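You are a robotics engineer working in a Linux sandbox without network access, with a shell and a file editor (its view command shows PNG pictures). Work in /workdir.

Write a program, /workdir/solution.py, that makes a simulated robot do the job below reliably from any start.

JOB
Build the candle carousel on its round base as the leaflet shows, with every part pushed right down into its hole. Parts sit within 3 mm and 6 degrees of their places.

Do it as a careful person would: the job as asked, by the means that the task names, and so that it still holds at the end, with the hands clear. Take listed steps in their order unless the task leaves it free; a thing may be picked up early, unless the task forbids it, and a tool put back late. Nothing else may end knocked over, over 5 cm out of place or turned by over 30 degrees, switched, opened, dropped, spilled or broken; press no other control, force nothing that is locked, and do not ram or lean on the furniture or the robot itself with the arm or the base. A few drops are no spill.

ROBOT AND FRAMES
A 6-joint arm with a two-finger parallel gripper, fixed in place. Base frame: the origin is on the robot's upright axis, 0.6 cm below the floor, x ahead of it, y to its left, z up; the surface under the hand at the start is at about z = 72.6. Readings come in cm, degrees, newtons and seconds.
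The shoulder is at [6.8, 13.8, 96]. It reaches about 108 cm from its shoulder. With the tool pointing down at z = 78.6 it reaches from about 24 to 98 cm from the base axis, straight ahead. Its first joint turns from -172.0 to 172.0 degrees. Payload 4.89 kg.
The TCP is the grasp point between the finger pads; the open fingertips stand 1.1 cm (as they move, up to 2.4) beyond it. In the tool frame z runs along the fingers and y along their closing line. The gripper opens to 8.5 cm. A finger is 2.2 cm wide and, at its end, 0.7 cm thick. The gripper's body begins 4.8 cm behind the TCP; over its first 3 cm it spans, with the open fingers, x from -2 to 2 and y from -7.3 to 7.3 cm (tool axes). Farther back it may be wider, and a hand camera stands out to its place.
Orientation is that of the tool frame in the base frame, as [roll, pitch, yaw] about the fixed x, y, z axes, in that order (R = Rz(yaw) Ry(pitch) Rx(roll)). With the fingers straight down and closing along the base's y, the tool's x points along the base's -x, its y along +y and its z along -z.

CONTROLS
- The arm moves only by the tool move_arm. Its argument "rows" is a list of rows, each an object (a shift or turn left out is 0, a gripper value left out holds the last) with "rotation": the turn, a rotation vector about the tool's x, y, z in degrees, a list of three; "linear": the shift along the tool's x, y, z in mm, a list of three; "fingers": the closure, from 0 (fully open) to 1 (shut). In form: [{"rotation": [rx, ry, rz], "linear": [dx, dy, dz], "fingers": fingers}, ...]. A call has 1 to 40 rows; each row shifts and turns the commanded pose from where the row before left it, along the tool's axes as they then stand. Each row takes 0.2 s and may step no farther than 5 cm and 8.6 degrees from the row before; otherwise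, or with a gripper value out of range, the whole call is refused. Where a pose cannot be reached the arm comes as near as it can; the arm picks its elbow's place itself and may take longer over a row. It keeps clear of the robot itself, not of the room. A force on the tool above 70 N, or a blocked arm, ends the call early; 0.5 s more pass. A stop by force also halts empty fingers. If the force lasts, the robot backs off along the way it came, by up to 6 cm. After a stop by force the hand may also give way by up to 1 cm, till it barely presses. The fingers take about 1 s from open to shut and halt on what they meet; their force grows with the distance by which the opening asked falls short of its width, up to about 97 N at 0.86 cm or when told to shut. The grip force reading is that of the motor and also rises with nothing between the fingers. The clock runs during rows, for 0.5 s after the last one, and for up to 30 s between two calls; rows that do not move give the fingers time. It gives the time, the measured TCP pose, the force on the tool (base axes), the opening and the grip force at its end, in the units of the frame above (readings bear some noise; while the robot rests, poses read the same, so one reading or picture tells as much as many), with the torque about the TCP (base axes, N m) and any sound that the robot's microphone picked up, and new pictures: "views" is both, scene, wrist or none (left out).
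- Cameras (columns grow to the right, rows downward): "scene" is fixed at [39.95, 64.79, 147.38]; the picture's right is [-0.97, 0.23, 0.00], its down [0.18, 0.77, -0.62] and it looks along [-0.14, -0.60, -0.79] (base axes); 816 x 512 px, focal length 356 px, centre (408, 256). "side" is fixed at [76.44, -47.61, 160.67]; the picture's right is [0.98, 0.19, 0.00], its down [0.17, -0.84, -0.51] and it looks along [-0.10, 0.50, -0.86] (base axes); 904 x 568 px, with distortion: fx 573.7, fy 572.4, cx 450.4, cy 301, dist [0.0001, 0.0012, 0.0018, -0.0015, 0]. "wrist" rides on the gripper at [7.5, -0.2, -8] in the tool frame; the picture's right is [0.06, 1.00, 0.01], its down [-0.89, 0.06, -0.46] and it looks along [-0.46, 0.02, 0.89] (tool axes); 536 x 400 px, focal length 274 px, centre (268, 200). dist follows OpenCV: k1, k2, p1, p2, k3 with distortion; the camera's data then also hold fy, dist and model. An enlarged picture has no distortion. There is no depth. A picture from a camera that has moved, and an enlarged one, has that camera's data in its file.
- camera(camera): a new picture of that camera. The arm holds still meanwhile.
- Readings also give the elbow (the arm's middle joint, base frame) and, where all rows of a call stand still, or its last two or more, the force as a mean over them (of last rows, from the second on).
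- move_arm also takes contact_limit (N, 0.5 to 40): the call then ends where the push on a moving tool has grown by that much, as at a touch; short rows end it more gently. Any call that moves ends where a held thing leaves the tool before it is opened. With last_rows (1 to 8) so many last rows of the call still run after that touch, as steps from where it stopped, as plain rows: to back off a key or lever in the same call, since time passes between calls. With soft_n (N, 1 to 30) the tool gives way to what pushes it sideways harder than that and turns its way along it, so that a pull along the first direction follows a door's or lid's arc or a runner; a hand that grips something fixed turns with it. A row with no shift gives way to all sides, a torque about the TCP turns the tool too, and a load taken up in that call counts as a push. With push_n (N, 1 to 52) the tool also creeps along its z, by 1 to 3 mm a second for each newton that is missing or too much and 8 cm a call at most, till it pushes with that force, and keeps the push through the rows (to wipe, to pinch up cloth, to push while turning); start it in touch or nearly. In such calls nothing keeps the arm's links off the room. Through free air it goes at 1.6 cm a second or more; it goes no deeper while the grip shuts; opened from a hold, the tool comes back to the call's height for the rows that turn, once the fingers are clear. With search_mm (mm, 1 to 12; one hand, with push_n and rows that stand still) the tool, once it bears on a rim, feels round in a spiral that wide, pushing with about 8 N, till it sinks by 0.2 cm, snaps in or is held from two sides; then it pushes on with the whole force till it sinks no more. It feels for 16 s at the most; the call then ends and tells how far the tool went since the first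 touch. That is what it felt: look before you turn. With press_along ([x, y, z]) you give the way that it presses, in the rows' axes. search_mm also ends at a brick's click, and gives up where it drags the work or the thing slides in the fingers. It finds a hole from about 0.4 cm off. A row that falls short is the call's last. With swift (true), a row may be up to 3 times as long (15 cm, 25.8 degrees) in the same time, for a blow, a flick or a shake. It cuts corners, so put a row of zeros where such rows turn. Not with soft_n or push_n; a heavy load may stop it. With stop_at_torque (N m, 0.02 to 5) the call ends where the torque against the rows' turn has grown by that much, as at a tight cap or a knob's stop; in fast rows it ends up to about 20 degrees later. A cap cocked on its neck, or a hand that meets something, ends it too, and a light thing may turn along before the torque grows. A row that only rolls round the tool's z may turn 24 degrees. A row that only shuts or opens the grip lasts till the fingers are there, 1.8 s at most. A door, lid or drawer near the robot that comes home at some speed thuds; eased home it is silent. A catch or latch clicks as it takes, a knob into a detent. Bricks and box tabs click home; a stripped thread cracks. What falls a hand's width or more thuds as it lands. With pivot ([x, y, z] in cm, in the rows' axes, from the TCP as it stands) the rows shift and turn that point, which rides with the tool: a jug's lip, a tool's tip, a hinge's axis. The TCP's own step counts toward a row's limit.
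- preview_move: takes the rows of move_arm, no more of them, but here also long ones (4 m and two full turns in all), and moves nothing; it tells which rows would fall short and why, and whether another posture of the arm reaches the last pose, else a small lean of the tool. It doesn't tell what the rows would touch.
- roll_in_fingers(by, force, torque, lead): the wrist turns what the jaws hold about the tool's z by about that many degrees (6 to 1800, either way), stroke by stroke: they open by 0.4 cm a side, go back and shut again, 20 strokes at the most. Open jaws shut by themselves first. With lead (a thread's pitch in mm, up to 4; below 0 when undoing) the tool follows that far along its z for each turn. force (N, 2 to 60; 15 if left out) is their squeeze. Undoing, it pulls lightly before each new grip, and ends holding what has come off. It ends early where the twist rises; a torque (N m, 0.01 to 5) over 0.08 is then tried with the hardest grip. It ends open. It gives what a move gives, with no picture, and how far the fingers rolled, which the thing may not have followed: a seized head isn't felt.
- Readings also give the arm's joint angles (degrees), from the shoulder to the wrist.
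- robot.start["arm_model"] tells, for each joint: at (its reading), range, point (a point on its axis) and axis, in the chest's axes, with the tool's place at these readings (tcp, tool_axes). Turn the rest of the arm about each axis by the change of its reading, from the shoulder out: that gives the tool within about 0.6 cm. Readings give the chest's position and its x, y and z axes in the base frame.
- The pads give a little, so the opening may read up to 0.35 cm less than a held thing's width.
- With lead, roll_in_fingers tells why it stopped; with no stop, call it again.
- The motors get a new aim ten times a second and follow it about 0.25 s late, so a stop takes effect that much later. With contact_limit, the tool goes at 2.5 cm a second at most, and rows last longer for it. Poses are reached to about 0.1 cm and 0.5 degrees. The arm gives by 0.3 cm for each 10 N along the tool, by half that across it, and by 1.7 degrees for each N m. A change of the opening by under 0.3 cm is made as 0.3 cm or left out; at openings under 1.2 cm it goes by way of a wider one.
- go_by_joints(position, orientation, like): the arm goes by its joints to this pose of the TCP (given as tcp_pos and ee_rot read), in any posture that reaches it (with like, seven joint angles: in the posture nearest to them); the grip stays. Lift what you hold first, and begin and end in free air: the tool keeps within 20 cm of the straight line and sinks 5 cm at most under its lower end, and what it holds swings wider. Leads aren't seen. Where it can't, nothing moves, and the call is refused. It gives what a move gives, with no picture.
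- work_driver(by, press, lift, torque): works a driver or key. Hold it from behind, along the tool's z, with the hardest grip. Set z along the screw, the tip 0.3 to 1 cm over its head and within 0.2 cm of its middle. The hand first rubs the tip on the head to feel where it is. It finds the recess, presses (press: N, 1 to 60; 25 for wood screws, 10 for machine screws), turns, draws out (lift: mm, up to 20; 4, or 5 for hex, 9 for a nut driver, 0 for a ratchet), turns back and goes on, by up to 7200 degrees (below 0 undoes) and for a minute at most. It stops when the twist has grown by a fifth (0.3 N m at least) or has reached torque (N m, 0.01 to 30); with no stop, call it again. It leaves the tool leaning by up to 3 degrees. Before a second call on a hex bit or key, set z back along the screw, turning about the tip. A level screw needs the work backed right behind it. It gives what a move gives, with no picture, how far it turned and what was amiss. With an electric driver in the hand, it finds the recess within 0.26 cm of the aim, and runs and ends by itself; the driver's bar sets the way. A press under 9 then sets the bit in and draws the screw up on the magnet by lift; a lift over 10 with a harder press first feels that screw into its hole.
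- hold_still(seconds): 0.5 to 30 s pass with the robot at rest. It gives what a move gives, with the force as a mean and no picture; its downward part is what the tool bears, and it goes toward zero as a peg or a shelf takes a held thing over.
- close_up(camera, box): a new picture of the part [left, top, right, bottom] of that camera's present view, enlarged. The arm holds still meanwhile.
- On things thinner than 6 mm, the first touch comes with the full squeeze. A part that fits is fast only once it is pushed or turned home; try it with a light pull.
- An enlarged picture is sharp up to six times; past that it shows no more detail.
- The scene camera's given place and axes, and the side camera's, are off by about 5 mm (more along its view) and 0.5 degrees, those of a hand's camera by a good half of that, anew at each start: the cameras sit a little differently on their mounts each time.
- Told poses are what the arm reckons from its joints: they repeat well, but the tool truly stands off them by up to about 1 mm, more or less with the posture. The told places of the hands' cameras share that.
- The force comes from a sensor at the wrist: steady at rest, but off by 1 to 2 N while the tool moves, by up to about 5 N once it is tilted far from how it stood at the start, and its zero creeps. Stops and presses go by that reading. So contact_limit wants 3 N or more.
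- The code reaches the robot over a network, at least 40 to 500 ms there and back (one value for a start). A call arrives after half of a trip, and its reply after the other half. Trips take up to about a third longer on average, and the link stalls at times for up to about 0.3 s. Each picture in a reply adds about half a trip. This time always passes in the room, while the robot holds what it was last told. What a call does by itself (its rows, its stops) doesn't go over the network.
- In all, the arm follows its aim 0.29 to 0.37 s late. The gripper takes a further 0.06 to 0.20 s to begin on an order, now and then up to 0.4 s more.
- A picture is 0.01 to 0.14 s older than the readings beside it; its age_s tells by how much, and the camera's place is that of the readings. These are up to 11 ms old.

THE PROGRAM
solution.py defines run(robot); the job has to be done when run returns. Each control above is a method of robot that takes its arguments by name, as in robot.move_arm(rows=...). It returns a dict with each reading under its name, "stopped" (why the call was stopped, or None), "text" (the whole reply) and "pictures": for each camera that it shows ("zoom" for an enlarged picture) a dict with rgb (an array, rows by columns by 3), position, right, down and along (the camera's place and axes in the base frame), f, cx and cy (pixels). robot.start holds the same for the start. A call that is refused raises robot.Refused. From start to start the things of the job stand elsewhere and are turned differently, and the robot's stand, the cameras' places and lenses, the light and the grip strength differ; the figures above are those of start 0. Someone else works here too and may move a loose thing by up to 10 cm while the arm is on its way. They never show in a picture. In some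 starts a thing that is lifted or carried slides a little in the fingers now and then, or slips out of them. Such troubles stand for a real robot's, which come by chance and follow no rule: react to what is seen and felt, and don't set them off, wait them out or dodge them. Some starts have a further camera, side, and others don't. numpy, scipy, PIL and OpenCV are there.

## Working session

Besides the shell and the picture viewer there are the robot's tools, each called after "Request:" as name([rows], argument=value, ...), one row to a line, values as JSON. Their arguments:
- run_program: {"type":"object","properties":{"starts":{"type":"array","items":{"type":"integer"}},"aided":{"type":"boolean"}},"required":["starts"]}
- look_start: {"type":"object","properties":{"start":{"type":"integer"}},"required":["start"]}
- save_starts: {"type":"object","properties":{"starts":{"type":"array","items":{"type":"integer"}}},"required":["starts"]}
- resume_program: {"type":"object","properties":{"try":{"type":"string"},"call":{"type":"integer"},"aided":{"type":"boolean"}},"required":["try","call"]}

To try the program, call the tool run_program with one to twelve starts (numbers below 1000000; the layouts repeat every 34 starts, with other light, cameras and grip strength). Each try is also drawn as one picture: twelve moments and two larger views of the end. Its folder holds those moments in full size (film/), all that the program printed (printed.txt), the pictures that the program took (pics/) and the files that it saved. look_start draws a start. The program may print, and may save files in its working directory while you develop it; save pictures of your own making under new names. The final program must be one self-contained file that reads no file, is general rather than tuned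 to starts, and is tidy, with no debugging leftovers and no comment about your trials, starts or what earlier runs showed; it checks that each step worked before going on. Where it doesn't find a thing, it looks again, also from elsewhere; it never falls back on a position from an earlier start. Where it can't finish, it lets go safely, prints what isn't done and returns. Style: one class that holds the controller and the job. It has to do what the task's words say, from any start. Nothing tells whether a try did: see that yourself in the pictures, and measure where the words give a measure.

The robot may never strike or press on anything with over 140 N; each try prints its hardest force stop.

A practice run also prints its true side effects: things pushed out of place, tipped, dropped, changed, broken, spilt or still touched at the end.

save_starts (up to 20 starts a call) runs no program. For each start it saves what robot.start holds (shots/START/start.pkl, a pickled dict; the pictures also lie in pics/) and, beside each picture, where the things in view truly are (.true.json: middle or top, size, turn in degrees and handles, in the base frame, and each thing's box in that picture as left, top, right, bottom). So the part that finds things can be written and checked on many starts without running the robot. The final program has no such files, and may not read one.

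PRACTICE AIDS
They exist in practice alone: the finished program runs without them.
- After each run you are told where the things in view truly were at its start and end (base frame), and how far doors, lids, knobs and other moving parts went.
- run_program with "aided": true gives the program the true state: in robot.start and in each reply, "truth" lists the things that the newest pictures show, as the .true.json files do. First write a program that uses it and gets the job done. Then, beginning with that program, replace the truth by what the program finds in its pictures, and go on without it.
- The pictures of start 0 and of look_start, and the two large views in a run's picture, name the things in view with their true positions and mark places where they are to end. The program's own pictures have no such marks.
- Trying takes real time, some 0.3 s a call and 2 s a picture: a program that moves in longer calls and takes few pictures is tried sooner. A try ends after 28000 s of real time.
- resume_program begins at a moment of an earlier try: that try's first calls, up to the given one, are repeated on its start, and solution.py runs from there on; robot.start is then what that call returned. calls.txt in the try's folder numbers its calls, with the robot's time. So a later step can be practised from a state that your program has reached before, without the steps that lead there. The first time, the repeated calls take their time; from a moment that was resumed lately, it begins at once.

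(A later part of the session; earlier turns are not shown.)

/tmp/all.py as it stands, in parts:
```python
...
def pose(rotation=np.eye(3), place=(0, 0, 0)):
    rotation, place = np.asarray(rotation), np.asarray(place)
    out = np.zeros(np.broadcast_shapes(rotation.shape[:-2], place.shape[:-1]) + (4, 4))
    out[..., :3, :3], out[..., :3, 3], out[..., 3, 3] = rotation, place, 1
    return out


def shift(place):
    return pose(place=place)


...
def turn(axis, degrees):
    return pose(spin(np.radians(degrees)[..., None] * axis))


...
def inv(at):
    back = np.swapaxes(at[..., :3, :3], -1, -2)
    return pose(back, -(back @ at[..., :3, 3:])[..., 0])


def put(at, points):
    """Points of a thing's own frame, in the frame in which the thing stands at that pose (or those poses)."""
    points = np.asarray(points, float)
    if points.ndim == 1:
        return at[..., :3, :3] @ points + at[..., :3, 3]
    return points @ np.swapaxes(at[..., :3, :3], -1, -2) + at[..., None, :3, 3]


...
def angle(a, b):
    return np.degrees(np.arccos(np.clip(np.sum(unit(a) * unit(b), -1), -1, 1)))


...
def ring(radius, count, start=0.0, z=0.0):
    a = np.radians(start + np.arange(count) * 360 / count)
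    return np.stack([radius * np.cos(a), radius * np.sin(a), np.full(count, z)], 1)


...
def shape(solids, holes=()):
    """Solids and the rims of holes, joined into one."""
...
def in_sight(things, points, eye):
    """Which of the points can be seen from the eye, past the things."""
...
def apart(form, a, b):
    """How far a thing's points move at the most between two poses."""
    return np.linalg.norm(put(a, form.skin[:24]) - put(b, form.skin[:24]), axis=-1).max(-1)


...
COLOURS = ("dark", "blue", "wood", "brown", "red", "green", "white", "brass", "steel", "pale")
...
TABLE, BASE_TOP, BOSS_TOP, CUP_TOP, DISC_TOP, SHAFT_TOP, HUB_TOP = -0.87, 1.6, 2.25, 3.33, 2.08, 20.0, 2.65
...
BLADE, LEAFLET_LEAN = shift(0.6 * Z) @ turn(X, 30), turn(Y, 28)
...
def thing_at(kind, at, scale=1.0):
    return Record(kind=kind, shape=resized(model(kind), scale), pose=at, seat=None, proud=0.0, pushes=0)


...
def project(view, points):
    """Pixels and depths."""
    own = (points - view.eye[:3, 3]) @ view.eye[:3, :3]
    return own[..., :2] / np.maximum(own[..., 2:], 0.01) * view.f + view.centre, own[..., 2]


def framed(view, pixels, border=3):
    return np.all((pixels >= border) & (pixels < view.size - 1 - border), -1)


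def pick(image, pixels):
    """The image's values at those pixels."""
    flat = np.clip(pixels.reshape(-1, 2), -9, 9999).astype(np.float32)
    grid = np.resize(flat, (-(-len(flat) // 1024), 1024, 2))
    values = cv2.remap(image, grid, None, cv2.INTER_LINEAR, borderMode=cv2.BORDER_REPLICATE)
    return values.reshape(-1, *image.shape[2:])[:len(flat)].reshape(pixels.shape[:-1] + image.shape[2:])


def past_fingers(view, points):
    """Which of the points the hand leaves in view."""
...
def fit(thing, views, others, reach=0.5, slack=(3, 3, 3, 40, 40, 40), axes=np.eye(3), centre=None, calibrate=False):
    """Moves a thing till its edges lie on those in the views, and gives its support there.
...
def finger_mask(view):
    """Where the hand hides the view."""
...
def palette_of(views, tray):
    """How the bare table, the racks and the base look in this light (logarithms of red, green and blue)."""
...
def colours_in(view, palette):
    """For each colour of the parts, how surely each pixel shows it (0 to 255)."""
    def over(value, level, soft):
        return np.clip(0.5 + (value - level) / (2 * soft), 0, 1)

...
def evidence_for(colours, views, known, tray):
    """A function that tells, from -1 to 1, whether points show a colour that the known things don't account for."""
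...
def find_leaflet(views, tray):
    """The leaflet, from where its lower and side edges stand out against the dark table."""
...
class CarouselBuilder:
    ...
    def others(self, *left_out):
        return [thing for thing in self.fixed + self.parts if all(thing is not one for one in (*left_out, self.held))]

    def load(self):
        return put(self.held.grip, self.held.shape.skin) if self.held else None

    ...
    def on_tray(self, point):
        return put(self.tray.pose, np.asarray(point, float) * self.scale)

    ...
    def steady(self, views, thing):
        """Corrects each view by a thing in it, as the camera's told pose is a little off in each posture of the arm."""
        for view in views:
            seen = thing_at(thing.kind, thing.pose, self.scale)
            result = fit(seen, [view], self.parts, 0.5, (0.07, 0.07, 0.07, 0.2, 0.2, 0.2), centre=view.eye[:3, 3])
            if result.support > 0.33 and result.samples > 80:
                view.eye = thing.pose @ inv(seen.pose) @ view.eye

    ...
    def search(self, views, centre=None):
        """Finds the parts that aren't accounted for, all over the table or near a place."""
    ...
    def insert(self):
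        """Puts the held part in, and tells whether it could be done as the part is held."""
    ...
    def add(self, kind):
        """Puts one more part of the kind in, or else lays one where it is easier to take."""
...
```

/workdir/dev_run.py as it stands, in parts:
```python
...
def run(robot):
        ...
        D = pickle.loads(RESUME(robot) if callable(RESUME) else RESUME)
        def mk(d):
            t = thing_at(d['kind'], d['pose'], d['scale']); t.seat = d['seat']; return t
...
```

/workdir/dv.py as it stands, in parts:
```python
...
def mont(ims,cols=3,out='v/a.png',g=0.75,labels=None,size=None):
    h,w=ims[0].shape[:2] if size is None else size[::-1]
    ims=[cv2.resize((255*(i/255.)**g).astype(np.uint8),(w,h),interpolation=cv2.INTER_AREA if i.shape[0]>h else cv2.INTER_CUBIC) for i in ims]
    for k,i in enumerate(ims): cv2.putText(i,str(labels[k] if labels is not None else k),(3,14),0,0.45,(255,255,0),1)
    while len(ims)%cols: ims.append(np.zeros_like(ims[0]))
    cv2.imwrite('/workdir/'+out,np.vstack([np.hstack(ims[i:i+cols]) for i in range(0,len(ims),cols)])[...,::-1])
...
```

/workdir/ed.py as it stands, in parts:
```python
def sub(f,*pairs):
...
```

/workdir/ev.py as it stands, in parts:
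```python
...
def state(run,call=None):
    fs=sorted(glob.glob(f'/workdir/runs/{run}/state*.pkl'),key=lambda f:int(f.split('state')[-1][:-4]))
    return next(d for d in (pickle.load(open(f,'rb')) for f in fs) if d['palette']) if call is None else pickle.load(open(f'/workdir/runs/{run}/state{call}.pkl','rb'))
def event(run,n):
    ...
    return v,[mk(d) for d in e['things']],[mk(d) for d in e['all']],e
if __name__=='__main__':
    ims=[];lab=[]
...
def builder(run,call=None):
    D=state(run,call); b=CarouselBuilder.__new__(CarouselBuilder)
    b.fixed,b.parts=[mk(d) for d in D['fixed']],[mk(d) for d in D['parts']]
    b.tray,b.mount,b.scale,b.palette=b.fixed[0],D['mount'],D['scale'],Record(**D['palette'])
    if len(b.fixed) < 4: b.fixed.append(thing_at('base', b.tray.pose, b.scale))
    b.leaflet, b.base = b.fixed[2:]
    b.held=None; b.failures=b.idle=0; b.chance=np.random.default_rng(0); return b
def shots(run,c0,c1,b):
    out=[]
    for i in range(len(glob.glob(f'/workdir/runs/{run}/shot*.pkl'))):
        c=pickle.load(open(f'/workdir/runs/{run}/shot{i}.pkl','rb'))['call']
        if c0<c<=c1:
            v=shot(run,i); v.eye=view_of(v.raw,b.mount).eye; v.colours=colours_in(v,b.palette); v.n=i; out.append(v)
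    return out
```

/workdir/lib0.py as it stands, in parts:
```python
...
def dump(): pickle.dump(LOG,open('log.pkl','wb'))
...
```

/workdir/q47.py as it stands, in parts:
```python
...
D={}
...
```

```bash
cd /workdir && cat src/d_vision.py; cat base.py; cat > /tmp/q.py <<'E'
import sys; sys.path.insert(0,'/workdir')
from ev import *
import os
for d in sorted(glob.glob('/workdir/runs/0[3-6]*_start*')):
    run=os.path.basename(d)
    try: D=state(run)
    except Exception: continue
    f={t['kind']:t for t in D['fixed']}
    L=inv(D['fixed'][0]['pose'])@f['leaflet']['pose']
    n=int(run.split('start')[1].split('_')[0])
    print(run, n%34, 'x %.1f y %.1f yaw %.1f s %.2f/%.2f'%(L[0,3],L[1,3],np.degrees(np.arctan2(L[1,0],L[0,0])),f['leaflet']['scale'],D['scale']), end=' | ')
E
python3 /tmp/q.py | tr '|' '\n' | sort -k2 -n | awk '{printf "%s L%s %s %s %s | ", $1,$2,$4,$6,$8}' | sed 's/_start/_/g' | cut -c1-9000
```

```text
# ---------------------------------------------------------------- pictures

def view_of(picture, mount=np.eye(4), tool=None, gap=None):
    """A picture with its camera; the mount corrects the told place of the hand camera."""
    u, _, v = np.linalg.svd(np.stack([picture[axis] for axis in ("right", "down", "along")], 1))
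    image = cv2.GaussianBlur(np.asarray(picture["rgb"], np.float32), (0, 0), 0.8)
    grain = np.median(np.linalg.norm(image[::4, 2:] - image[::4, :-2], axis=2))
    return Record(image=image, grain=grain, eye=pose(u @ v, picture["position"]) @ mount, f=picture["f"],
                  centre=np.array([picture["cx"], picture["cy"]]) - 0.5, size=np.array(image.shape[1::-1]),
                  tool=tool, gap=gap, colours=None)


def project(view, points):
    """Pixels and depths."""
    own = (points - view.eye[:3, 3]) @ view.eye[:3, :3]
    return own[..., :2] / np.maximum(own[..., 2:], 0.01) * view.f + view.centre, own[..., 2]


def framed(view, pixels, border=3):
    return np.all((pixels >= border) & (pixels < view.size - 1 - border), -1)


def pick(image, pixels):
    """The image's values at those pixels."""
    flat = np.clip(pixels.reshape(-1, 2), -9, 9999).astype(np.float32)
    grid = np.resize(flat, (-(-len(flat) // 1024), 1024, 2))
    values = cv2.remap(image, grid, None, cv2.INTER_LINEAR, borderMode=cv2.BORDER_REPLICATE)
    return values.reshape(-1, *image.shape[2:])[:len(flat)].reshape(pixels.shape[:-1] + image.shape[2:])


def past_fingers(view, points):
    """Which of the points the hand leaves in view."""
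    if view.tool is None:
        return np.ones(len(points), bool)
    balls = finger_balls(round(view.gap, 1))
    centres, ways = put(view.tool, balls[:, :3]) - view.eye[:3, 3], points - view.eye[:3, 3]
    along = unit(ways) @ centres.T
    missed = (centres ** 2).sum(1) - along ** 2 > balls[:, 3] ** 2
    return np.all(missed | (along > np.linalg.norm(ways, axis=1)[:, None]) | (along < 0), 1)


def visible_edges(view, thing, others, most=260):
    """The indices of a thing's edge samples that show in the view, and which of them lie on an outline."""
    form = thing.shape
    ways = unit(put(inv(thing.pose), view.eye[:3, 3]) - form.points)
    first, second = (np.einsum("ij,ij->i", ways, normals) for normals in (form.first, form.second))
    outline = (first * second < 0) & ((form.sort == RIDGE) | (form.sort == ROUND))
    crease = (np.minimum(first, second) > 0.12) & (form.sort <= RIDGE)
    across = np.sqrt(np.maximum(1 - np.einsum("ij,ij->i", ways, form.along) ** 2, 0))
    chosen = np.flatnonzero((outline | crease | (form.sort == RIM) & (first > 0.12)) & (across > 0.2))
    chosen = chosen[framed(view, project(view, put(thing.pose, form.points[chosen]))[0])]
    if len(chosen):
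        run = np.cumsum((form.length * across)[chosen])
        chosen = chosen[np.unique(np.searchsorted(run, np.arange(0, run[-1], max(run[-1] / most, 0.08))))]
        chosen = chosen[past_fingers(view, put(thing.pose, form.points[chosen]))]
        outward = unit(form.first[chosen] + form.second[chosen] * (form.sort[chosen, None] != RIM))
        chosen = chosen[in_sight([thing, *others], put(thing.pose, form.points[chosen] + 0.05 * outward),
                                 view.eye[:3, 3])]
    return chosen, outline[chosen]


def edge_matches(view, thing, chosen, outline, reach):
    """For each edge sample, the picture's edges across it: where they lie and how likely they are its own."""
    form = thing.shape
    pixels, depth = project(view, put(thing.pose, form.points[chosen]))
    along, outward = (project(view, put(thing.pose, form.points[chosen] + 0.01 * step[chosen]))[0] - pixels
                      for step in (form.along, form.first + form.second))
    along = unit(along)
    normal = along[:, ::-1] * [1, -1]
    normal *= np.where(np.sum(normal * outward, 1) < 0, -1, 1)[:, None]
    zoom = view.f / np.median(depth)
    half = int(np.clip(reach * zoom, 3, 45)) + 2
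    steps = np.arange(-half, half + 1.0)
    lines = pixels[:, None] + normal[:, None] * steps[:, None]
    strips = pick(view.image, lines + along[:, None] * np.array([-1.5, 0, 1.5])[:, None, None, None])
    profile = strips.mean(0)
    slope = np.linalg.norm(profile[:, 2:] - profile[:, :-2], axis=2)
    askew = np.linalg.norm(strips[2] - strips[0], axis=2)[:, 2:-2] / 1.5
    before, here, after = slope[:, :-2], slope[:, 1:-1], slope[:, 2:]
    faint = (2.5 * view.grain) ** 2 + (0.02 * profile[:, 2:-2].mean(2) + 0.3) ** 2
    weight = ((here >= before) & (here > after)) * here ** 2 / (here ** 2 + 2 * askew ** 2 + faint)
    offset = steps[2:-2] + np.clip(0.5 * (before - after) / np.minimum(before - 2 * here + after, -1e-9), -1, 1)
    if view.colours is not None:
        for colour in set(form.colour[chosen][outline]) & set(view.colours):
            rows = outline & (form.colour[chosen] == colour)
            own = pick(view.colours[colour], lines[rows]) / 255
            weight[rows] *= 0.35 + 0.45 * own[:, :-4] + 0.2 * own[:, :-4] * (1 - own[:, 4:])
    return Record(view=view, points=form.points[chosen], normal=normal, zoom=zoom, weight=weight, outline=outline,
                  found=offset + np.sum(pixels * normal, 1)[:, None])


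def fit(thing, views, others, reach=0.5, slack=(3, 3, 3, 40, 40, 40), axes=np.eye(3), centre=None, calibrate=False):
    """Moves a thing till its edges lie on those in the views, and gives its support there.

    The slack says how far it may be off, along and about the given axes (cm, degrees). With calibrate, its size and
    the camera's mount are fitted too, and the result tells their changes.
    """
    start, centre = thing.pose, put(thing.pose, thing.shape.middle) if centre is None else centre
    spread = np.r_[slack[:3], np.radians(slack[3:]), np.array([0.03, 0.4, 0.4, 0.4, 0.01, 0.01, 0.01]) * calibrate]
    state = np.zeros(13)
    moved = lambda: shift(axes @ state[:3]) @ about(centre, pose(spin(axes @ state[3:6]))) @ start
    mount = lambda: pose(spin(state[10:]), state[7:10])
    trial, sighted = Record(shape=thing.shape, pose=start), None
    for reach in [*np.geomspace(reach, 0.1, max(int(np.log2(reach / 0.1) + 1.5), 1)), 0.1]:
        trial = Record(shape=resized(thing.shape, 1 + state[6]) if calibrate else thing.shape, pose=moved())
        looks = [Record(**{**vars(view), "eye": view.eye @ mount()}) for view in views]
        if sighted is None or apart(trial.shape, trial.pose, sighted) > 0.25:
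            samples, sighted = [visible_edges(look, trial, others) for look in looks], trial.pose
        matches = [(view, edge_matches(look, trial, *sample, reach))
                   for view, look, sample in zip(views, looks, samples) if len(sample[0]) > 5]
        for blur in reach * np.array([0.5, 0.45, 0.4, 0.35, 0.3, 0.25]):
            normal, pull, supports = np.eye(13), -state / np.maximum(spread, 1e-9), []
            at, seat = moved(), mount()
            for view, m in matches:
                eye = view.eye @ seat
                points = put(at, m.points * (1 + state[6]) * thing.shape.scale / trial.shape.scale)
                own = (points - eye[:3, 3]) @ eye[:3, :3]
                flat = own[:, :2] / own[:, 2:]
                misses = m.found - np.sum((flat * view.f + view.centre) * m.normal, 1)[:, None]
                width = max(blur * m.zoom, 0.8)
                votes = m.weight * np.exp(-0.5 * (misses / width) ** 2)
                total = votes.sum(1) + 1e-9
                trust = total / (total + 0.25) * np.where(m.outline, 1, 0.6) / (6 * width ** 2)
                seen = np.c_[m.normal, -np.sum(m.normal * flat, 1)] * view.f / own[:, 2:]
                world = seen @ eye[:3, :3].T
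                slopes = np.c_[world @ axes, np.cross(points - centre - axes @ state[:3], world) @ axes,
                               np.sum(world * (points - at[:3, 3]), 1), -seen, np.cross(seen, own)] * spread
                normal += slopes.T @ (slopes * trust[:, None])
                pull += slopes.T @ (trust * (votes * misses).sum(1) / total)
                near = m.weight * np.exp(-0.5 * (misses / max(0.05 * m.zoom, 1.0)) ** 2)
                supports.append(np.c_[near.max(1), np.where(m.outline, 1, 0.4)])
            state += np.linalg.solve(normal, pull) * spread
    thing.pose = moved()
    supports = np.vstack(supports + [[0, 8]])
    return Record(support=np.average(supports[:, 0], weights=supports[:, 1]), samples=len(supports) - 1,
                  growth=1 + state[6], mount=mount())
import glob,pickle,time,os,sys
_src=''.join(open(f).read() for f in sorted(glob.glob('/workdir/src/[a-y]_*.py'))); open('/tmp/all.py','w').write(_src); exec(compile(_src,'/tmp/all.py','exec'))
from dv import load,mont,Rof
np.set_printoptions(suppress=True,linewidth=200,precision=3)
def overlay(view,things,others=(),z=2):
    im=np.clip(view.image,0,255).astype(np.uint8); im=cv2.resize(im,None,fx=z,fy=z,interpolation=cv2.INTER_CUBIC)
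    for t in things:
        c,o=visible_edges(view,t,[x for x in list(things)+list(others) if x is not t],600)
        for q,oo in zip(project(view,put(t.pose,t.shape.points[c]))[0],o): cv2.circle(im,tuple(np.round((q*z+(z-1)/2)*8).astype(int)),6,(0,255,0) if oo else (0,255,255),-1,cv2.LINE_AA,3)
    return im
def survey(run):
    D=load(run); vs=[view_of(a['pic'],D['mount'],a['tool'],a['gap']) for a in D['log']]
    fx=[thing_at(k,D['tray'],D['scale']) for k in ('tray',)]
    return D,vs,fx
KIND={'carousel turntable':'turntable','small turned tree':'tree','turned pillar':'pillar','carousel cross':'cross','thin candle':'candle','vane hub':'hub','wooden vane':'vane'}
def truths(D):
    T={}
    for a in D['log']:
        tr=a.get('truth') or []
        for t in (tr['things'] if isinstance(tr,dict) else tr):
            if t['name'] in KIND: T[(t['name'],tuple(np.round(t['centre'])))]=t
    return list(T.values())
DBG=0
LOG=MARK=lambda *a,**k:None
def offline(run):
    D,vs,fx=survey(run); b=CarouselBuilder.__new__(CarouselBuilder); b.scale=D['scale']; b.fixed=[]; b.set_tray(D['tray']); b.held=None; b.failures=0; b.chance=np.random.default_rng(0)
    P=[thing_at(k,p,D['scale'] if k!='leaflet' else 1) for k,p in pickle.load(open(f'runs/{run}/parts.pkl','rb'))]
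    b.fixed.append(P[0]); b.parts=P[1:]; return b
 L    | 031_374 L0 21.2 -1.4 1.4 | 032_374 L0 21.2 -1.4 1.5 | 033_374 L0 21.2 -1.4 1.5 | 038_374 L0 21.2 -1.4 1.4 | 039_374 L0 21.2 -1.4 1.4 | 040_374 L0 21.2 -1.4 1.4 | 041_374 L0 21.2 -1.4 1.4 | 042_374 L0 21.2 -1.4 1.5 | 043_374 L0 21.2 -1.4 1.5 | 048_7004 L0 21.2 -1.4 1.4 | 044_6019 L1 23.5 7.3 -4.6 | 050_7005 L1 23.5 7.2 -4.6 | 031_784 L2 23.4 -7.1 -1.5 | 038_784 L2 23.3 -7.1 -1.4 | 042_784 L2 23.3 -7.1 -1.4 | 047_6020 L2 23.3 -7.1 -1.3 | 050_7006 L2 23.3 -7.1 -1.3 | 035_4423 L3 21.2 -3.8 -7.1 | 047_6021 L3 21.2 -3.8 -7.3 | 048_7007 L3 21.2 -3.8 -7.2 | 044_6022 L4 23.5 -4.0 3.2 | 050_7008 L4 23.5 -4.0 3.2 | 031_1263 L5 23.2 -5.7 -6.4 | 032_1263 L5 23.2 -5.7 -6.4 | 044_6023 L5 23.2 -5.7 -6.5 | 045_6023 L5 23.2 -5.7 -6.5 | 046_6023 L5 23.2 -5.7 -6.5 | 050_7009 L5 23.2 -5.7 -6.5 | 042_5004 L6 23.8 -4.5 1.6 | 047_6024 L6 23.8 -4.5 1.6 | 048_7010 L6 23.9 -4.5 1.5 | 063_8030 L6 23.9 -4.5 1.5 | 031_1401 L7 23.8 -6.2 5.3 | 032_1401 L7 23.8 -6.2 5.2 | 035_4393 L7 23.8 -6.2 5.3 | 047_6025 L7 23.9 -6.2 5.2 | 050_7011 L7 23.9 -6.2 5.2 | 031_1810 L8 21.6 -3.0 9.7 | 032_1810 L8 21.6 -3.0 9.7 | 044_6026 L8 21.7 -2.9 9.6 | 050_7012 L8 21.7 -2.9 9.7 | 063_8032 L8 21.7 -2.9 9.6 | 031_2287 L9 23.3 10.9 4.1 | 032_2287 L9 23.3 10.7 4.2 | 044_6027 L9 23.2 10.8 4.2 | 048_7013 L9 23.3 10.8 4.2 | 054_8033 L9 23.3 10.8 4.2 | 061_8033 L9 23.3 10.8 4.2 | 062_8033 L9 23.3 10.8 4.2 | 042_5008 L10 20.4 6.0 0.6 | 050_7014 L10 20.4 6.0 0.7 | 063_8034 L10 20.3 6.0 0.7 | 030_146 L10 20.4 6.0 0.7 | 031_2425 L11 22.8 -5.4 -5.8 | 033_2425 L11 22.8 -5.4 -5.7 | 044_6029 L11 22.8 -5.4 -5.8 | 047_6029 L11 22.9 -5.4 -5.8 | 050_7015 L11 22.8 -5.4 -5.7 | 031_2834 L12 24.0 5.2 4.6 | 044_6030 L12 24.1 5.2 4.6 | 050_7016 L12 24.1 5.1 4.7 | 063_8036 L12 24.1 5.2 4.6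 | 031_3311 L13 19.9 -1.1 -4.9 | 044_6031 L13 20.0 -1.1 -5.0 | 048_7017 L13 20.0 -1.1 -4.9 | 031_3448 L14 24.4 3.2 0.2 | 044_6032 L14 24.4 3.2 0.2 | 051_7018 L14 24.4 3.2 0.2 | 063_8038 L14 24.4 3.1 0.4 | 035_4469 L15 23.6 9.1 -1.9 | 051_7019 L15 23.6 9.1 -1.9 | 063_8039 L15 23.7 9.1 -1.8 | 035_4301 L17 21.9 2.4 1.8 | 038_4301 L17 21.9 2.4 1.8 | 051_7021 L17 22.0 2.4 1.5 | 063_8041 L17 16.4 15.8 -0.1 | 032_460 L18 20.3 1.9 3.5 | 047_6036 L18 20.3 1.9 3.6 | 051_7022 L18 20.4 1.8 3.5 | 054_8042 L18 20.4 1.9 3.6 | 055_8042 L18 20.4 1.9 3.6 | 056_8042 L18 20.4 1.9 3.6 | 057_8042 L18 20.4 1.9 3.6 | 058_8042 L18 20.4 1.9 3.6 | 059_8042 L18 20.4 1.9 3.6 | 060_8042 L18 20.4 1.9 3.6 | 032_1005 L19 22.3 -5.4 0.9 | 033_1005 L19 22.3 -5.4 0.9 | 035_4337 L19 22.2 -5.4 0.9 | 048_7023 L19 22.2 -5.4 0.9 | 063_8043 L19 22.2 -5.3 0.9 | 032_1482 L20 21.0 -6.8 7.6 | 047_6038 L20 21.0 -6.8 7.6 | 048_6038 L20 21.0 -6.8 7.6 | 051_7024 L20 21.0 -6.8 7.6 | 063_8044 L20 21.1 -6.8 7.6 | 032_2027 L21 21.3 -1.5 -2.2 | 047_6039 L21 21.3 -1.5 -2.1 | 051_7025 L21 21.3 -1.5 -2.1 | 063_8045 L21 21.3 -1.5 -2.1 | 032_2096 L22 21.4 -0.8 5.0 | 035_4374 L22 21.4 -0.8 5.1 | 051_7026 L22 21.4 -0.8 5.1 | 035_4103 L23 24.9 1.7 1.8 | 038_4103 L23 24.9 1.7 1.8 | 051_7027 L23 24.6 13.7 1.7 | 042_5022 L24 23.0 5.4 -6.6 | 051_7028 L24 23.1 5.4 -6.7 | 035_4139 L25 18.6 3.2 0.3 | 036_4139 L25 18.6 3.2 0.3 | 037_4139 L25 18.6 3.2 0.3 | 038_4139 L25 18.6 3.2 0.3 | 048_7029 L25 18.6 3.2 0.3 | 049_7029 L25 18.6 3.2 0.3 | 042_5024 L26 23.0 -2.2 4.3 | 038_4175 L27 22.5 3.0 -0.4 | 042_4175 L27 22.5 3.0 -0.4 | 042_5026 L28 21.8 -1.0 -4.5 | 042_5027 L29 21.1 -0.1 -2.7 | 035_4212 L30 24.5 -4.1 0.4 | 038_65 L31 20.5 -9.0 -4.0 | 047_6049 L31 20.5 -9.0 -3.9 | 048_7035 L31 20.5 -9.0 -3.9 | 035_4248 L32 21.9 11.6 -6.6 | 035_4283 L33 21.8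 14.3 -8.0 | 038_4283 L33 21.8 14.3 -8.1 | 
```

```bash
cd /workdir && cat > /tmp/q.py <<'E'
import sys; sys.path.insert(0,'/workdir')
from ev import *
ims=[]
for run in ('063_start8041','051_start7027'):
    b=builder(run)
    c1=min(int(f.split('state')[-1][:-4]) for f in glob.glob(f'/workdir/runs/{run}/state*.pkl') if pickle.load(open(f,'rb'))['palette'])
    vs=shots(run,0,c1,b)
    print(run,len(vs),b.palette)
    L=thing_at('leaflet',b.tray.pose@shift([22,2.4,TABLE]))
    sc=[framed(v,project(v,put(L.pose,L.shape.skin))[0]).mean() for v in vs]
    print(np.round(sc,2))
    idx=np.argsort(sc)[::-1][:4]
    ims+=[vs[i].raw['rgb'] for i in idx]+[np.repeat(vs[i].colours[COLOURS.index('white')][...,None],3,2) for i in idx]
mont(ims,4,size=(402,300))
E
python3 /tmp/q.py
```

```text
063_start8041 25 namespace(table=array([4.09 , 3.976, 3.626], dtype=float32), wood=array([4.901, 4.678, 4.275], dtype=float32), brown=array([4.207, 3.872, 3.61 ], dtype=float32))
[0.52 0.4  0.46 0.49 0.31 0.34 0.2  0.   0.39 0.27 0.   0.   0.27 0.5  0.49 0.2  0.31 0.34 0.   0.   0.01 0.   0.   0.   0.  ]
051_start7027 25 namespace(table=array([3.762, 3.657, 3.336], dtype=float32), wood=array([4.858, 4.655, 4.272], dtype=float32), brown=array([4.122, 3.809, 3.126], dtype=float32))
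[0.42 0.48 0.47 0.49 0.33 0.24 0.35 0.1  0.41 0.31 0.   0.   0.34 0.43 0.35 0.17 0.3  0.26 0.   0.   0.09 0.   0.14 0.06 0.  ]
```

View /workdir/v/a.png

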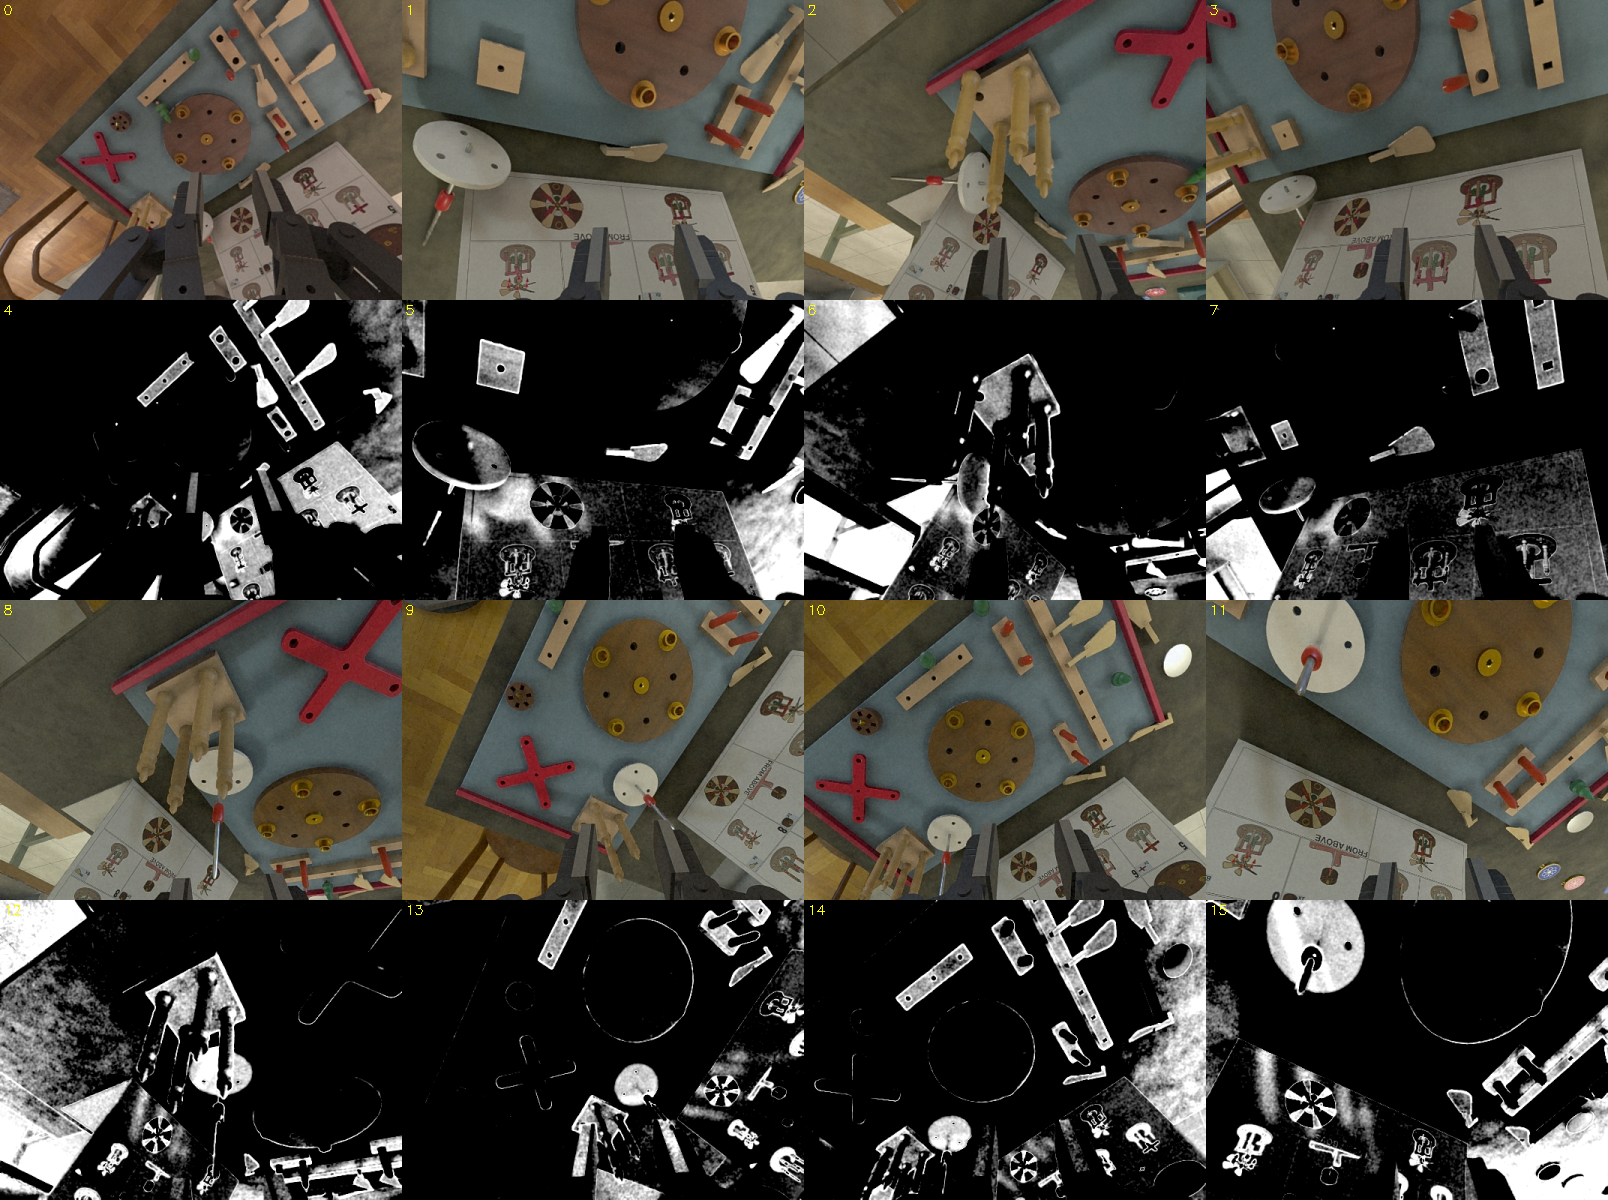

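```bash
cd /workdir && nproc && cat > /tmp/sv.py <<'E'
import sys; sys.path.insert(0,'/workdir')
from ev import *
def allruns():
    seen=set(); out=[]
    for d in sorted(glob.glob('/workdir/runs/0[3-9]*_start*')):
        run=os.path.basename(d); n=int(run.split('start')[1].split('_')[0])
        if n in seen or not os.path.exists(d+'/shot24.pkl') or not os.path.exists(d+'/state1.pkl'): continue
        if pickle.load(open(d+'/state1.pkl','rb'))['palette']: continue
        try: state(run)
        except Exception: continue
        seen.add(n); out.append(run)
    return out
def first(run):
    b=builder(run)
    c1=min(int(f.split('state')[-1][:-4]) for f in glob.glob(f'/workdir/runs/{run}/state*.pkl') if pickle.load(open(f,'rb'))['palette'])
    return b,shots(run,0,c1,b)[-24:]
E
cat > /tmp/q.py <<'E'
import sys; sys.path.insert(0,'/tmp')
import os; os.environ['OMP_NUM_THREADS']=os.environ['OPENBLAS_NUM_THREADS']='1'
from sv import *
from multiprocessing import Pool
def f(run):
    b,vs=first(run)
    def col(pts,skip=None):
        o=[]
        for v in vs:
            px=project(v,pts)[0]; s=framed(v,px)&past_fingers(v,pts)&(pick(finger_mask(v),px)==0)&in_sight(b.others(),pts,v.eye[:3,3])
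            o.append(np.log(pick(v.image,px)[s]+4)-b.palette.table)
        o=np.vstack(o)
        if not len(o): return np.zeros(3),0
        return np.percentile(o[:,0]-o[:,2],[15,50,85]),np.median(o.mean(1))
    tr=col(b.on_tray(ring(12.5,24,0,0.1)))
    lf=col(put(b.leaflet.pose@LEAFLET_LEAN,[(-0.2,y,2) for y in range(-19,20)]))
    t=[p for p in b.parts if p.kind=='turntable']
    d=col(put(t[0].pose,ring(4.3,24,0,DISC_TOP+0.1)*b.scale)) if t else (np.zeros(3),0)
    w=b.palette.wood-b.palette.table
    return '%s tray %s %.2f leaf %s %.2f disc %s %.2f wood %.2f %.2f'%(run[-5:],tr[0].round(2),tr[1],lf[0].round(2),lf[1],d[0].round(2),d[1],w[0]-w[2],w.mean()),np.r_[tr[0],tr[1],lf[0],lf[1],d[0],d[1],w[0]-w[2]]
if __name__=='__main__':
    R=allruns(); print(len(R))
    with Pool(8) as p: o=p.map(f,R)
    A=np.array([x[1] for x in o]); 
    print(np.percentile(A,[0,5,25,50,75,95,100],axis=0).round(2))
    for i in np.argsort(A[:,5])[:8]: print(o[i][0])
    print('ratio leaf',np.percentile(A[:,4]/A[:,1],[0,5,50,95,100]),'disc',np.percentile(A[:,8]/A[:,1],[0,5,50,95,100]),'tray',np.percentile(A[:,2]/A[:,1],[0,5,50,95,100]))
E
time python3 /tmp/q.py
```

```text
2
89
[[-0.69 -0.66 -0.59  0.16 -0.34 -0.31 -0.08 -0.1  -0.27 -0.26 -0.23  0.    0.12]
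 [-0.61 -0.58 -0.54  0.24 -0.24 -0.22  0.14  0.56 -0.23 -0.22 -0.2   0.78  0.16]
 [-0.53 -0.5  -0.46  0.36 -0.19 -0.17  0.18  0.71 -0.16 -0.15 -0.13  0.94  0.23]
 [-0.48 -0.46 -0.42  0.42 -0.17 -0.13  0.25  0.8  -0.13 -0.12 -0.1   1.04  0.27]
 [-0.45 -0.43 -0.39  0.49 -0.12 -0.1   0.31  0.87 -0.1  -0.09 -0.07  1.13  0.32]
 [-0.4  -0.38 -0.33  0.6  -0.07 -0.04  0.4   0.96 -0.06 -0.05 -0.02  1.24  0.41]
 [-0.37 -0.35 -0.31  0.69 -0.04  0.02  0.59  1.05  0.    0.    0.02  1.29  0.45]]
t7027 tray [-0.64 -0.61 -0.57] 0.58 leaf [-0.34 -0.31 -0.08] 0.95 disc [-0.24 -0.23 -0.21] 1.29 wood 0.16 1.01
t6022 tray [-0.64 -0.61 -0.57] 0.26 leaf [-0.29 -0.27  0.18] 0.69 disc [-0.25 -0.24 -0.22] 1.02 wood 0.20 0.68
t5027 tray [-0.69 -0.66 -0.59] 0.39 leaf [-0.27 -0.23  0.27] 0.87 disc [-0.27 -0.26 -0.23] 1.03 wood 0.36 0.81
t6030 tray [-0.56 -0.54 -0.5 ] 0.49 leaf [-0.24 -0.23  0.27] 1.05 disc [-0.22 -0.21 -0.2 ] 1.14 wood 0.18 0.81
t8039 tray [-0.58 -0.55 -0.51] 0.39 leaf [-0.24 -0.22  0.1 ] 0.76 disc [-0.19 -0.19 -0.16] 1.08 wood 0.31 0.79
t6019 tray [-0.56 -0.54 -0.5 ] 0.24 leaf [-0.22 -0.21  0.01] 0.70 disc [-0.21 -0.2  -0.18] 0.94 wood 0.18 0.68
t6025 tray [-0.63 -0.6  -0.57] 0.28 leaf [-0.25 -0.21  0.24] 0.73 disc [-0.23 -0.22 -0.21] 1.01 wood 0.21 0.68
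t5024 tray [-0.54 -0.5  -0.47] 0.56 leaf [-0.23 -0.21  0.18] 0.85 disc [-0.18 -0.18 -0.16] 1.14 wood 0.25 1.00
ratio leaf [0.094 0.177 0.353 0.452 0.548] disc [0.    0.131 0.283 0.406 0.434] tray [0.862 0.884 0.917 0.942 0.952]
real	0m49.908s
user	1m22.533s
sys	0m4.013s
```

```bash
cd /workdir && cat ed.py && python3 - <<'E'
from ed import sub
sub('e','''    """How the bare table, the racks and the base look in this light (logarithms of red, green and blue)."""''','''    """How the bare table, the tray, its racks and the base look in this light (logarithms of red, green and blue)."""''',
'''"brown": ring(5, 24, 0, BASE_TOP)}''','''"brown": ring(5, 24, 0, BASE_TOP), "blue": ring(13, 24)}''',
'''    plain = over(r - b, -0.27, 0.06) * (1 - over(r - b, 0.17, 0.08))''','''    plain = over(r - b, 0.66 * (blue[0] - blue[2]), 0.06) * (1 - over(r - b, 0.17, 0.08))''',
'''    wood, brown, light = palette.wood - palette.table, palette.brown - palette.table, (r + g + b) / 3
    red = over(r - g, 0.52, 0.12)''','''    wood, brown, blue = np.array([palette.wood, palette.brown, palette.blue]) - palette.table
    red, light = over(r - g, 0.52, 0.12), (r + g + b) / 3''')
E
python3 - <<'E'
s=open('/workdir/ev.py').read()
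s=s.replace("    return next(d for d in (pickle.load(open(f,'rb')) for f in fs) if d['palette']) if call is None else pickle.load(open(f'/workdir/runs/{run}/state{call}.pkl','rb'))","    D=next(d for d in (pickle.load(open(f,'rb')) for f in fs) if d['palette']) if call is None else pickle.load(open(f'/workdir/runs/{run}/state{call}.pkl','rb'))\n    D['palette'].setdefault('blue',D['palette']['table']+[0,0,0.41])\n    return D")
open('/workdir/ev.py','w').write(s)
s=open('/workdir/dev_run.py').read()
s=s.replace("        def mk(d):","        D['palette'].setdefault('blue', D['palette']['table'] + [0, 0, 0.41])\n        def mk(d):")
open('/workdir/dev_run.py','w').write(s)
E
cat > /tmp/q.py <<'E'
import sys; sys.path.insert(0,'/tmp')
import os; os.environ['OMP_NUM_THREADS']=os.environ['OPENBLAS_NUM_THREADS']='1'
from sv import *
from multiprocessing import Pool
def f(run):
    b,vs=first(run)
    b.palette=palette_of(vs,b.tray)
    for v in vs: v.colours=colours_in(v,b.palette)
    tray=thing_at('kit',b.tray.pose,b.scale)
    x, y, yaw = np.array(list(product(np.arange(16, 32, 0.8), range(-16, 17), np.arange(-14, 15, 2.0)))).T
    poses = tray.pose @ shift(np.c_[x, y, 0 * x + TABLE]) @ turn(Z, yaw)
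    border = [(0, y, 0) for y in np.linspace(-19, 19, 9)] + [(0, y, z) for y in (-21, 21) for z in (2, 5, 8)]
    inward = np.array([Z] * 9 + [Y] * 3 + [-Y] * 3) * 0.9
    evidence = evidence_for({"white"}, vs, [tray], tray)
    inner, outer = (evidence("white", put(poses @ LEAFLET_LEAN, border + step)) for step in (inward, -inward))
    sc=(inner - outer).mean(1); i=sc.argmax()
    second=sc[np.hypot(x-x[i],y-y[i])>3].max()
    L=find_leaflet(vs,tray)
    blank = [Record(**{**vars(view), "image": cv2.morphologyEx(view.image, cv2.MORPH_CLOSE, np.ones((11, 11))), "grain": 4.0}) for view in vs]
    s=fit(thing_at('leaflet',L.pose),blank,[],0.3,(2, 2, 0, 0, 0, 4)).support
    bl=b.palette.blue-b.palette.table
    return run,apart(L.shape,L.pose,b.leaflet.pose),sc[i],second,s,bl[0]-bl[2],(inv(b.tray.pose)@L.pose)[:2,3]
if __name__=='__main__':
    R=allruns(); print(len(R))
    with Pool(2) as p: o=p.map(f,R)
    A=np.array([x[1:6] for x in o]); 
    print(np.percentile(np.c_[A,A[:,1]-A[:,2]],[0,5,25,50,75,95,100],axis=0).round(2))
    for i in np.argsort(-A[:,0])[:4]: print(o[i][0],A[i],o[i][6])
    for i in np.argsort(A[:,1]-A[:,2])[:6]: print(o[i][0],A[i],o[i][6])
E
time python3 /tmp/q.py
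```

```text
def sub(f,*pairs):
    import glob
    f=glob.glob(f'/workdir/src/{f}*')[0] if len(f)<3 else f
    s=open(f).read()
    for a,b in zip(pairs[::2],pairs[1::2]):
        if isinstance(a,tuple):
            i=s.index(a[0]); j=s.index(a[1],i) if a[1] else len(s); s=s[:i]+b+s[j:]
        else:
            assert s.count(a)==1,(s.count(a),a); s=s.replace(a,b)
    open(f,'w').write(s)
89
[[ 0.    1.01  0.74  0.42 -0.64  0.09]
 [ 0.    1.2   0.9   0.46 -0.57  0.22]
 [ 0.    1.29  0.93  0.53 -0.5   0.33]
 [ 0.01  1.36  0.97  0.57 -0.45  0.38]
 [ 0.03  1.42  1.    0.61 -0.42  0.45]
 [ 0.05  1.48  1.05  0.66 -0.37  0.5 ]
 [14.76  1.58  1.24  0.74 -0.33  0.62]]
063_start8041 [14.761  1.116  0.926  0.435 -0.577] [21.946  2.354]
051_start7027 [12.054  1.331  1.238  0.621 -0.607] [24.937  1.677]
048_start7013 [ 0.105  1.352  1.018  0.461 -0.425] [23.313 10.796]
050_start7014 [ 0.065  1.328  1.055  0.54  -0.415] [20.414  5.983]
051_start7027 [12.054  1.331  1.238  0.621 -0.607] [24.937  1.677]
035_start4139 [ 0.     1.013  0.857  0.46  -0.465] [18.606  3.161]
051_start7021 [ 0.052  1.109  0.949  0.427 -0.431] [21.968  2.446]
063_start8041 [14.761  1.116  0.926  0.435 -0.577] [21.946  2.354]
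050_start7005 [ 0.018  1.196  0.988  0.613 -0.491] [23.513  7.25 ]
063_start8032 [ 0.013  1.272  1.037  0.535 -0.456] [21.668 -2.957]
real	0m51.423s
user	1m27.632s
sys	0m5.285s
```

```bash
cd /workdir && cat > /tmp/q.py <<'E'
import sys; sys.path.insert(0,'/tmp')
import os; os.environ['OMP_NUM_THREADS']=os.environ['OPENBLAS_NUM_THREADS']='1'
from sv import *
from multiprocessing import Pool
def f(run):
    b,vs=first(run)
    b.palette=palette_of(vs,b.tray)
    for v in vs: v.colours=colours_in(v,b.palette)
    tray=thing_at('kit',b.tray.pose,b.scale)
    x, y, yaw = np.array(list(product(np.arange(16, 32, 0.8), range(-18, 19), np.arange(-14, 15, 2.0)))).T
    poses = tray.pose @ shift(np.c_[x, y, 0 * x + TABLE]) @ turn(Z, yaw)
    evidence = evidence_for({"white"}, vs, [tray], tray)
    T=(inv(b.tray.pose)@b.leaflet.pose)[:2,3]
    if '8041' in run: T=[21.9,2.4]
    if '7027' in run: T=[24.9,1.7]
    near=np.hypot(x-T[0],y-T[1])<3
    out=[]
    for ys,zs in [(np.linspace(-19, 19, 9),(2,5,8)),(np.linspace(-19, 19, 9),(1,2,3,5,8)),(np.linspace(-19, 19, 9),(1,3,5,8,11,14)),([-20,-18,-16,-8,0,8,16,18,20],(1,2,3,4))]:
        border = [(0, y, 0) for y in ys] + [(0, y, z) for y in (-21, 21) for z in zs]
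        inward = np.array([Z] * 9 + [Y] * len(zs) + [-Y] * len(zs)) * 0.9
        inner, outer = (evidence("white", put(poses @ LEAFLET_LEAN, border + step)) for step in (inward, -inward))
        sc=(inner - outer).mean(1)
        out.append(sc[near].max()-sc[~near].max())
    return out
if __name__=='__main__':
    R=allruns(); print(len(R))
    with Pool(2) as p: A=np.array(p.map(f,R))
    print(np.percentile(A,[0,2,5,25,50],axis=0).round(2))
    for i in np.argsort(A.min(1))[:6]: print(R[i],A[i])
E
time python3 /tmp/q.py
```

```text
89
[[0.09 0.23 0.24 0.1 ]
 [0.15 0.26 0.26 0.27]
 [0.21 0.31 0.29 0.42]
 [0.31 0.44 0.4  0.5 ]
 [0.38 0.54 0.47 0.57]]
051_start7027 [0.093 0.244 0.259 0.497]
063_start8041 [0.19  0.26  0.264 0.101]
051_start7021 [0.15  0.226 0.238 0.165]
035_start4139 [0.156 0.293 0.32  0.306]
044_start6030 [0.209 0.383 0.348 0.466]
063_start8036 [0.22  0.354 0.347 0.461]
real	0m47.534s
user	1m22.662s
sys	0m3.908s
```

```bash
cd /workdir && python3 - <<'E'
from ed import sub
sub('e','range(-16, 17), np','range(-18, 19), np','for z in (2, 5, 8)]','for z in (1, 2, 3, 5, 8)]','[Y] * 3 + [-Y] * 3','[Y] * 5 + [-Y] * 5')
E
cat > /tmp/q.py <<'E'
import sys; sys.path.insert(0,'/tmp')
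import os; os.environ['OMP_NUM_THREADS']=os.environ['OPENBLAS_NUM_THREADS']='1'
from sv import *
from multiprocessing import Pool
def f(run):
    cv2.setNumThreads(1)
    b,vs=first(run); old=b.parts; b.parts=[]
    b.palette=palette_of(vs,b.tray)
    for v in vs: v.colours=colours_in(v,b.palette)
    kit=thing_at('kit',b.tray.pose,b.scale); b.steady(vs,kit)
    b.leaflet=b.fixed[2]=find_leaflet(vs,kit)
    b.search(vs)
    mid=lambda p:put(p.pose,p.shape.middle)
    def lone(A,B): return [p.kind for p in A if not any(q.kind==p.kind and np.linalg.norm(mid(p)-mid(q))<0.5 and (angle(p.pose[:3,2],q.pose[:3,2])<15 or p.kind=='cross') for q in B)]
    pickle.dump([(p.kind,p.pose) for p in b.parts],open(f'/tmp/new_{run}.pkl','wb'))
    return run[-5:],len(old),len(b.parts),lone(old,b.parts),lone(b.parts,old)
if __name__=='__main__':
    R=[r for r in allruns() if r[:3]>='044'][::-1]; print(len(R))
    with Pool(2) as p:
        for o in p.imap(f,R):
            if o[2]!=20 or o[3] or o[4]: print(*o,flush=True)
E
time python3 /tmp/q.py
```

```text
55
t8041 17 20 [] ['vane', 'vane', 'turntable']
t8030 19 20 [] ['hub']
t7028 19 19 [] []
Still running in the background as job /tmp/bash_jobs.1000/3ebcb1b9bb23 (pid 18323).
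```

```bash
cd /workdir && cat /tmp/bash_jobs.1000/3ebcb1b9bb23/stdout; python3 lg.py '063*' | grep -E "^#|TROUBLE|SLID|skew|drag|laid" | cut -c1-200 | grep -v turn0 | head -60; tail -12 runs/063_start8041/log.txt | cut -c1-200
```

```text
55
t8041 17 20 [] ['vane', 'vane', 'turntable']
t8030 19 20 [] ['hub']
t7028 19 19 [] []
# 063_start8030
tree0 c179 #36 t20 $1.7 SLID#38[2.53, 0.06, 1.56] d-0.55 p0.06/7 p0.06/8 s0.68
# 063_start8032
cros0 c342 #129 t0 $1.7 130 c349 TROUBLE what=the fingers didn't get the cross
vane1 c634 #285 t18 $6.8 skew45.00 SLID#287[0.15, -0.02, 0.3] d-1.29 p-0.13/6 p-0.13/7 s0.78
# 063_start8034
vane4 c601 #282 t14 $4.1 283 c605 TROUBLE what=the vane isn't where it was
vane4 c671 #306 t5 $6.2 skew25.00 d-0.05 d-0.04 d-1.12 p0.06/7 p0.04/8 s0.66
vane5 c704 #320 t11 $8.3 skew25.00 d0.02 d-1.15 p0.03/6 s0.68 #353 SORT n20 
# 063_start8036
cros0 c301 #110 t0 $1.2 113 c312 NOTE stopped=stopped in row 12: the held thing left the tool; the commanded pose is now the measured  114 c313 TROUBLE what=the cross slipped out of the fingers
vane0 c602 #259 t3 $2.2 SLID#262[0.07, 0.01, 0.38] d-0.30 d-0.31 d-0.27 d-0.28 d-0.27 d-0.30 d-0.30 d-0.28 d-0.26 d-0.26 d-0.24 d-1.35 p-0.26/3 s0.66
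vane5 c772 #328 t4 $5.1 331 c783 NOTE stopped=stopped in row 9: the held thing left the tool; the commanded pose is now the measured o 332 c784 TROUBLE what=the vane slipped out of the fingers
vane5 c874 #354 t67 $21.6 357 c901 laid parts=20 moved=7.05
vane5 c901 #358 t18 $7.4 skew45.00 d-1.26 p-0.01/4 s0.84 #391 SORT n20 
# 063_start8038
# 063_start8039
cros0 c303 #114 t0 $1.6 SLID#117[0.33, -0.04, 0.4] 122 c324 TROUBLE what=the cross slipped out of the fingers
vane3 c654 #285 t11 $5.8 skew25.00 d-1.24 p-0.05/6 s0.71
vane4 c676 #296 t11 $5.8 skew45.00 299 c687 TROUBLE what=the vane isn't seen in the fingers
vane4 c687 301 c692 TROUBLE what=the vane isn't seen in the fingers
vane4 c692 302 c710 laid parts=20 moved=1.22
vane5 c798 #336 t5 $8.9 skew25.00 d-1.19 p0.02/4 s0.81 #368 SORT n20 
# 063_start8041
vane4 c1568 #570 t13 $9.1 skew45.00 SLID#572[0.07, 0.03, 0.09] d-0.04 d-1.17 p0.04/5 s0.69
vane5 c1600 584 c1601 TROUBLE what=no vane can be taken
# 063_start8043
cros0 c302 #113 t0 $1.2 SLID#115[0.02, 0.04, 0.16] d-1.66 p4.53/2 p1.99/3 p0.03/4 128 c336 NOTE stayed=0.65 lifted=0.22 129 c338 NOTE move=[0.10 0.13 -0.00] turn=[-0.43 0.74 0.24] 130 c339 NOTE top=0.
vane5 c618 #291 t16 $7.4 skew25.00 d-1.06 p0.17/6 p0.15/7 p0.10/10 p0.08/12 s0.82 #326 SORT n20 
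# 063_start8044
vane0 c602 #300 t18 $6.4 skew45.00 d-1.24 p-0.02/6 s0.85
vane5 c719 #356 t5 $8.2 skew25.00 d-1.11 p0.08/7 s0.78 #388 SORT n20 
# 063_start8045
pill3 c364 #152 t20 $0.3 d-0.22 d-0.39 160 c384 NOTE pull=[0.41 0.11 -3.74] p0.80/14 p0.79/17 p0.75/24 p-0.39/28 SLID#166[-0.28, 0.0, -1.04] s0.54 #178 SORT n8 pi0.70
vane5 c798 #407 t5 $12.3 skew30.00 410 c825 laid parts=20 moved=0.33
vane5 c825 #411 t11 $7.0 skew25.00 414 c851 laid parts=20 moved=0.33
576 c1587 holder support=0.57 samples=111 move=[0.02 -0.04 -0.01] turn=[0.12 0.26 0.04]
577 c1587 grip slid=False support=[0.36 0.36] move=[-0.01 -0.01 -0.00] turn=[0.01 -0.05 0.02]
578 c1590 down nudge=[0.00 0.00 0.00] off=[-0.05 0.01 -0.04] force=[-0.03 -0.19 0.58]
579 c1595 down nudge=[0.01 0.03 0.00] off=[-0.02 0.05 -1.17] force=[0.11 0.51 1.50]
580 c1596 push off=[0.01 0.06 0.04] force=[-0.43 0.04 5.11] opening=0.77
581 c1597 ease off=0.01 force=[0.21 0.21 1.70]
582 c1600 holder support=0.52 samples=101 move=[-0.01 -0.03 -0.01] turn=[0.13 0.12 1.49]
583 c1600 seated support=[0.69] off=[-0.01 -0.04 0.11] turn=[-1.55 3.70 -1.92]
== vane 5 call 1600 parts 20 real 3209 cpu 600
584 c1601 TROUBLE what=no vane can be taken
== None 19 call 1604 parts 20 real 3219 cpu 603
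TRUTH tu0 tr0 tr0 tr0 pi0 pi1 pi0 pi0 cr0 ca0 ca0 ca0 ca1 hu3 va3 va7
```

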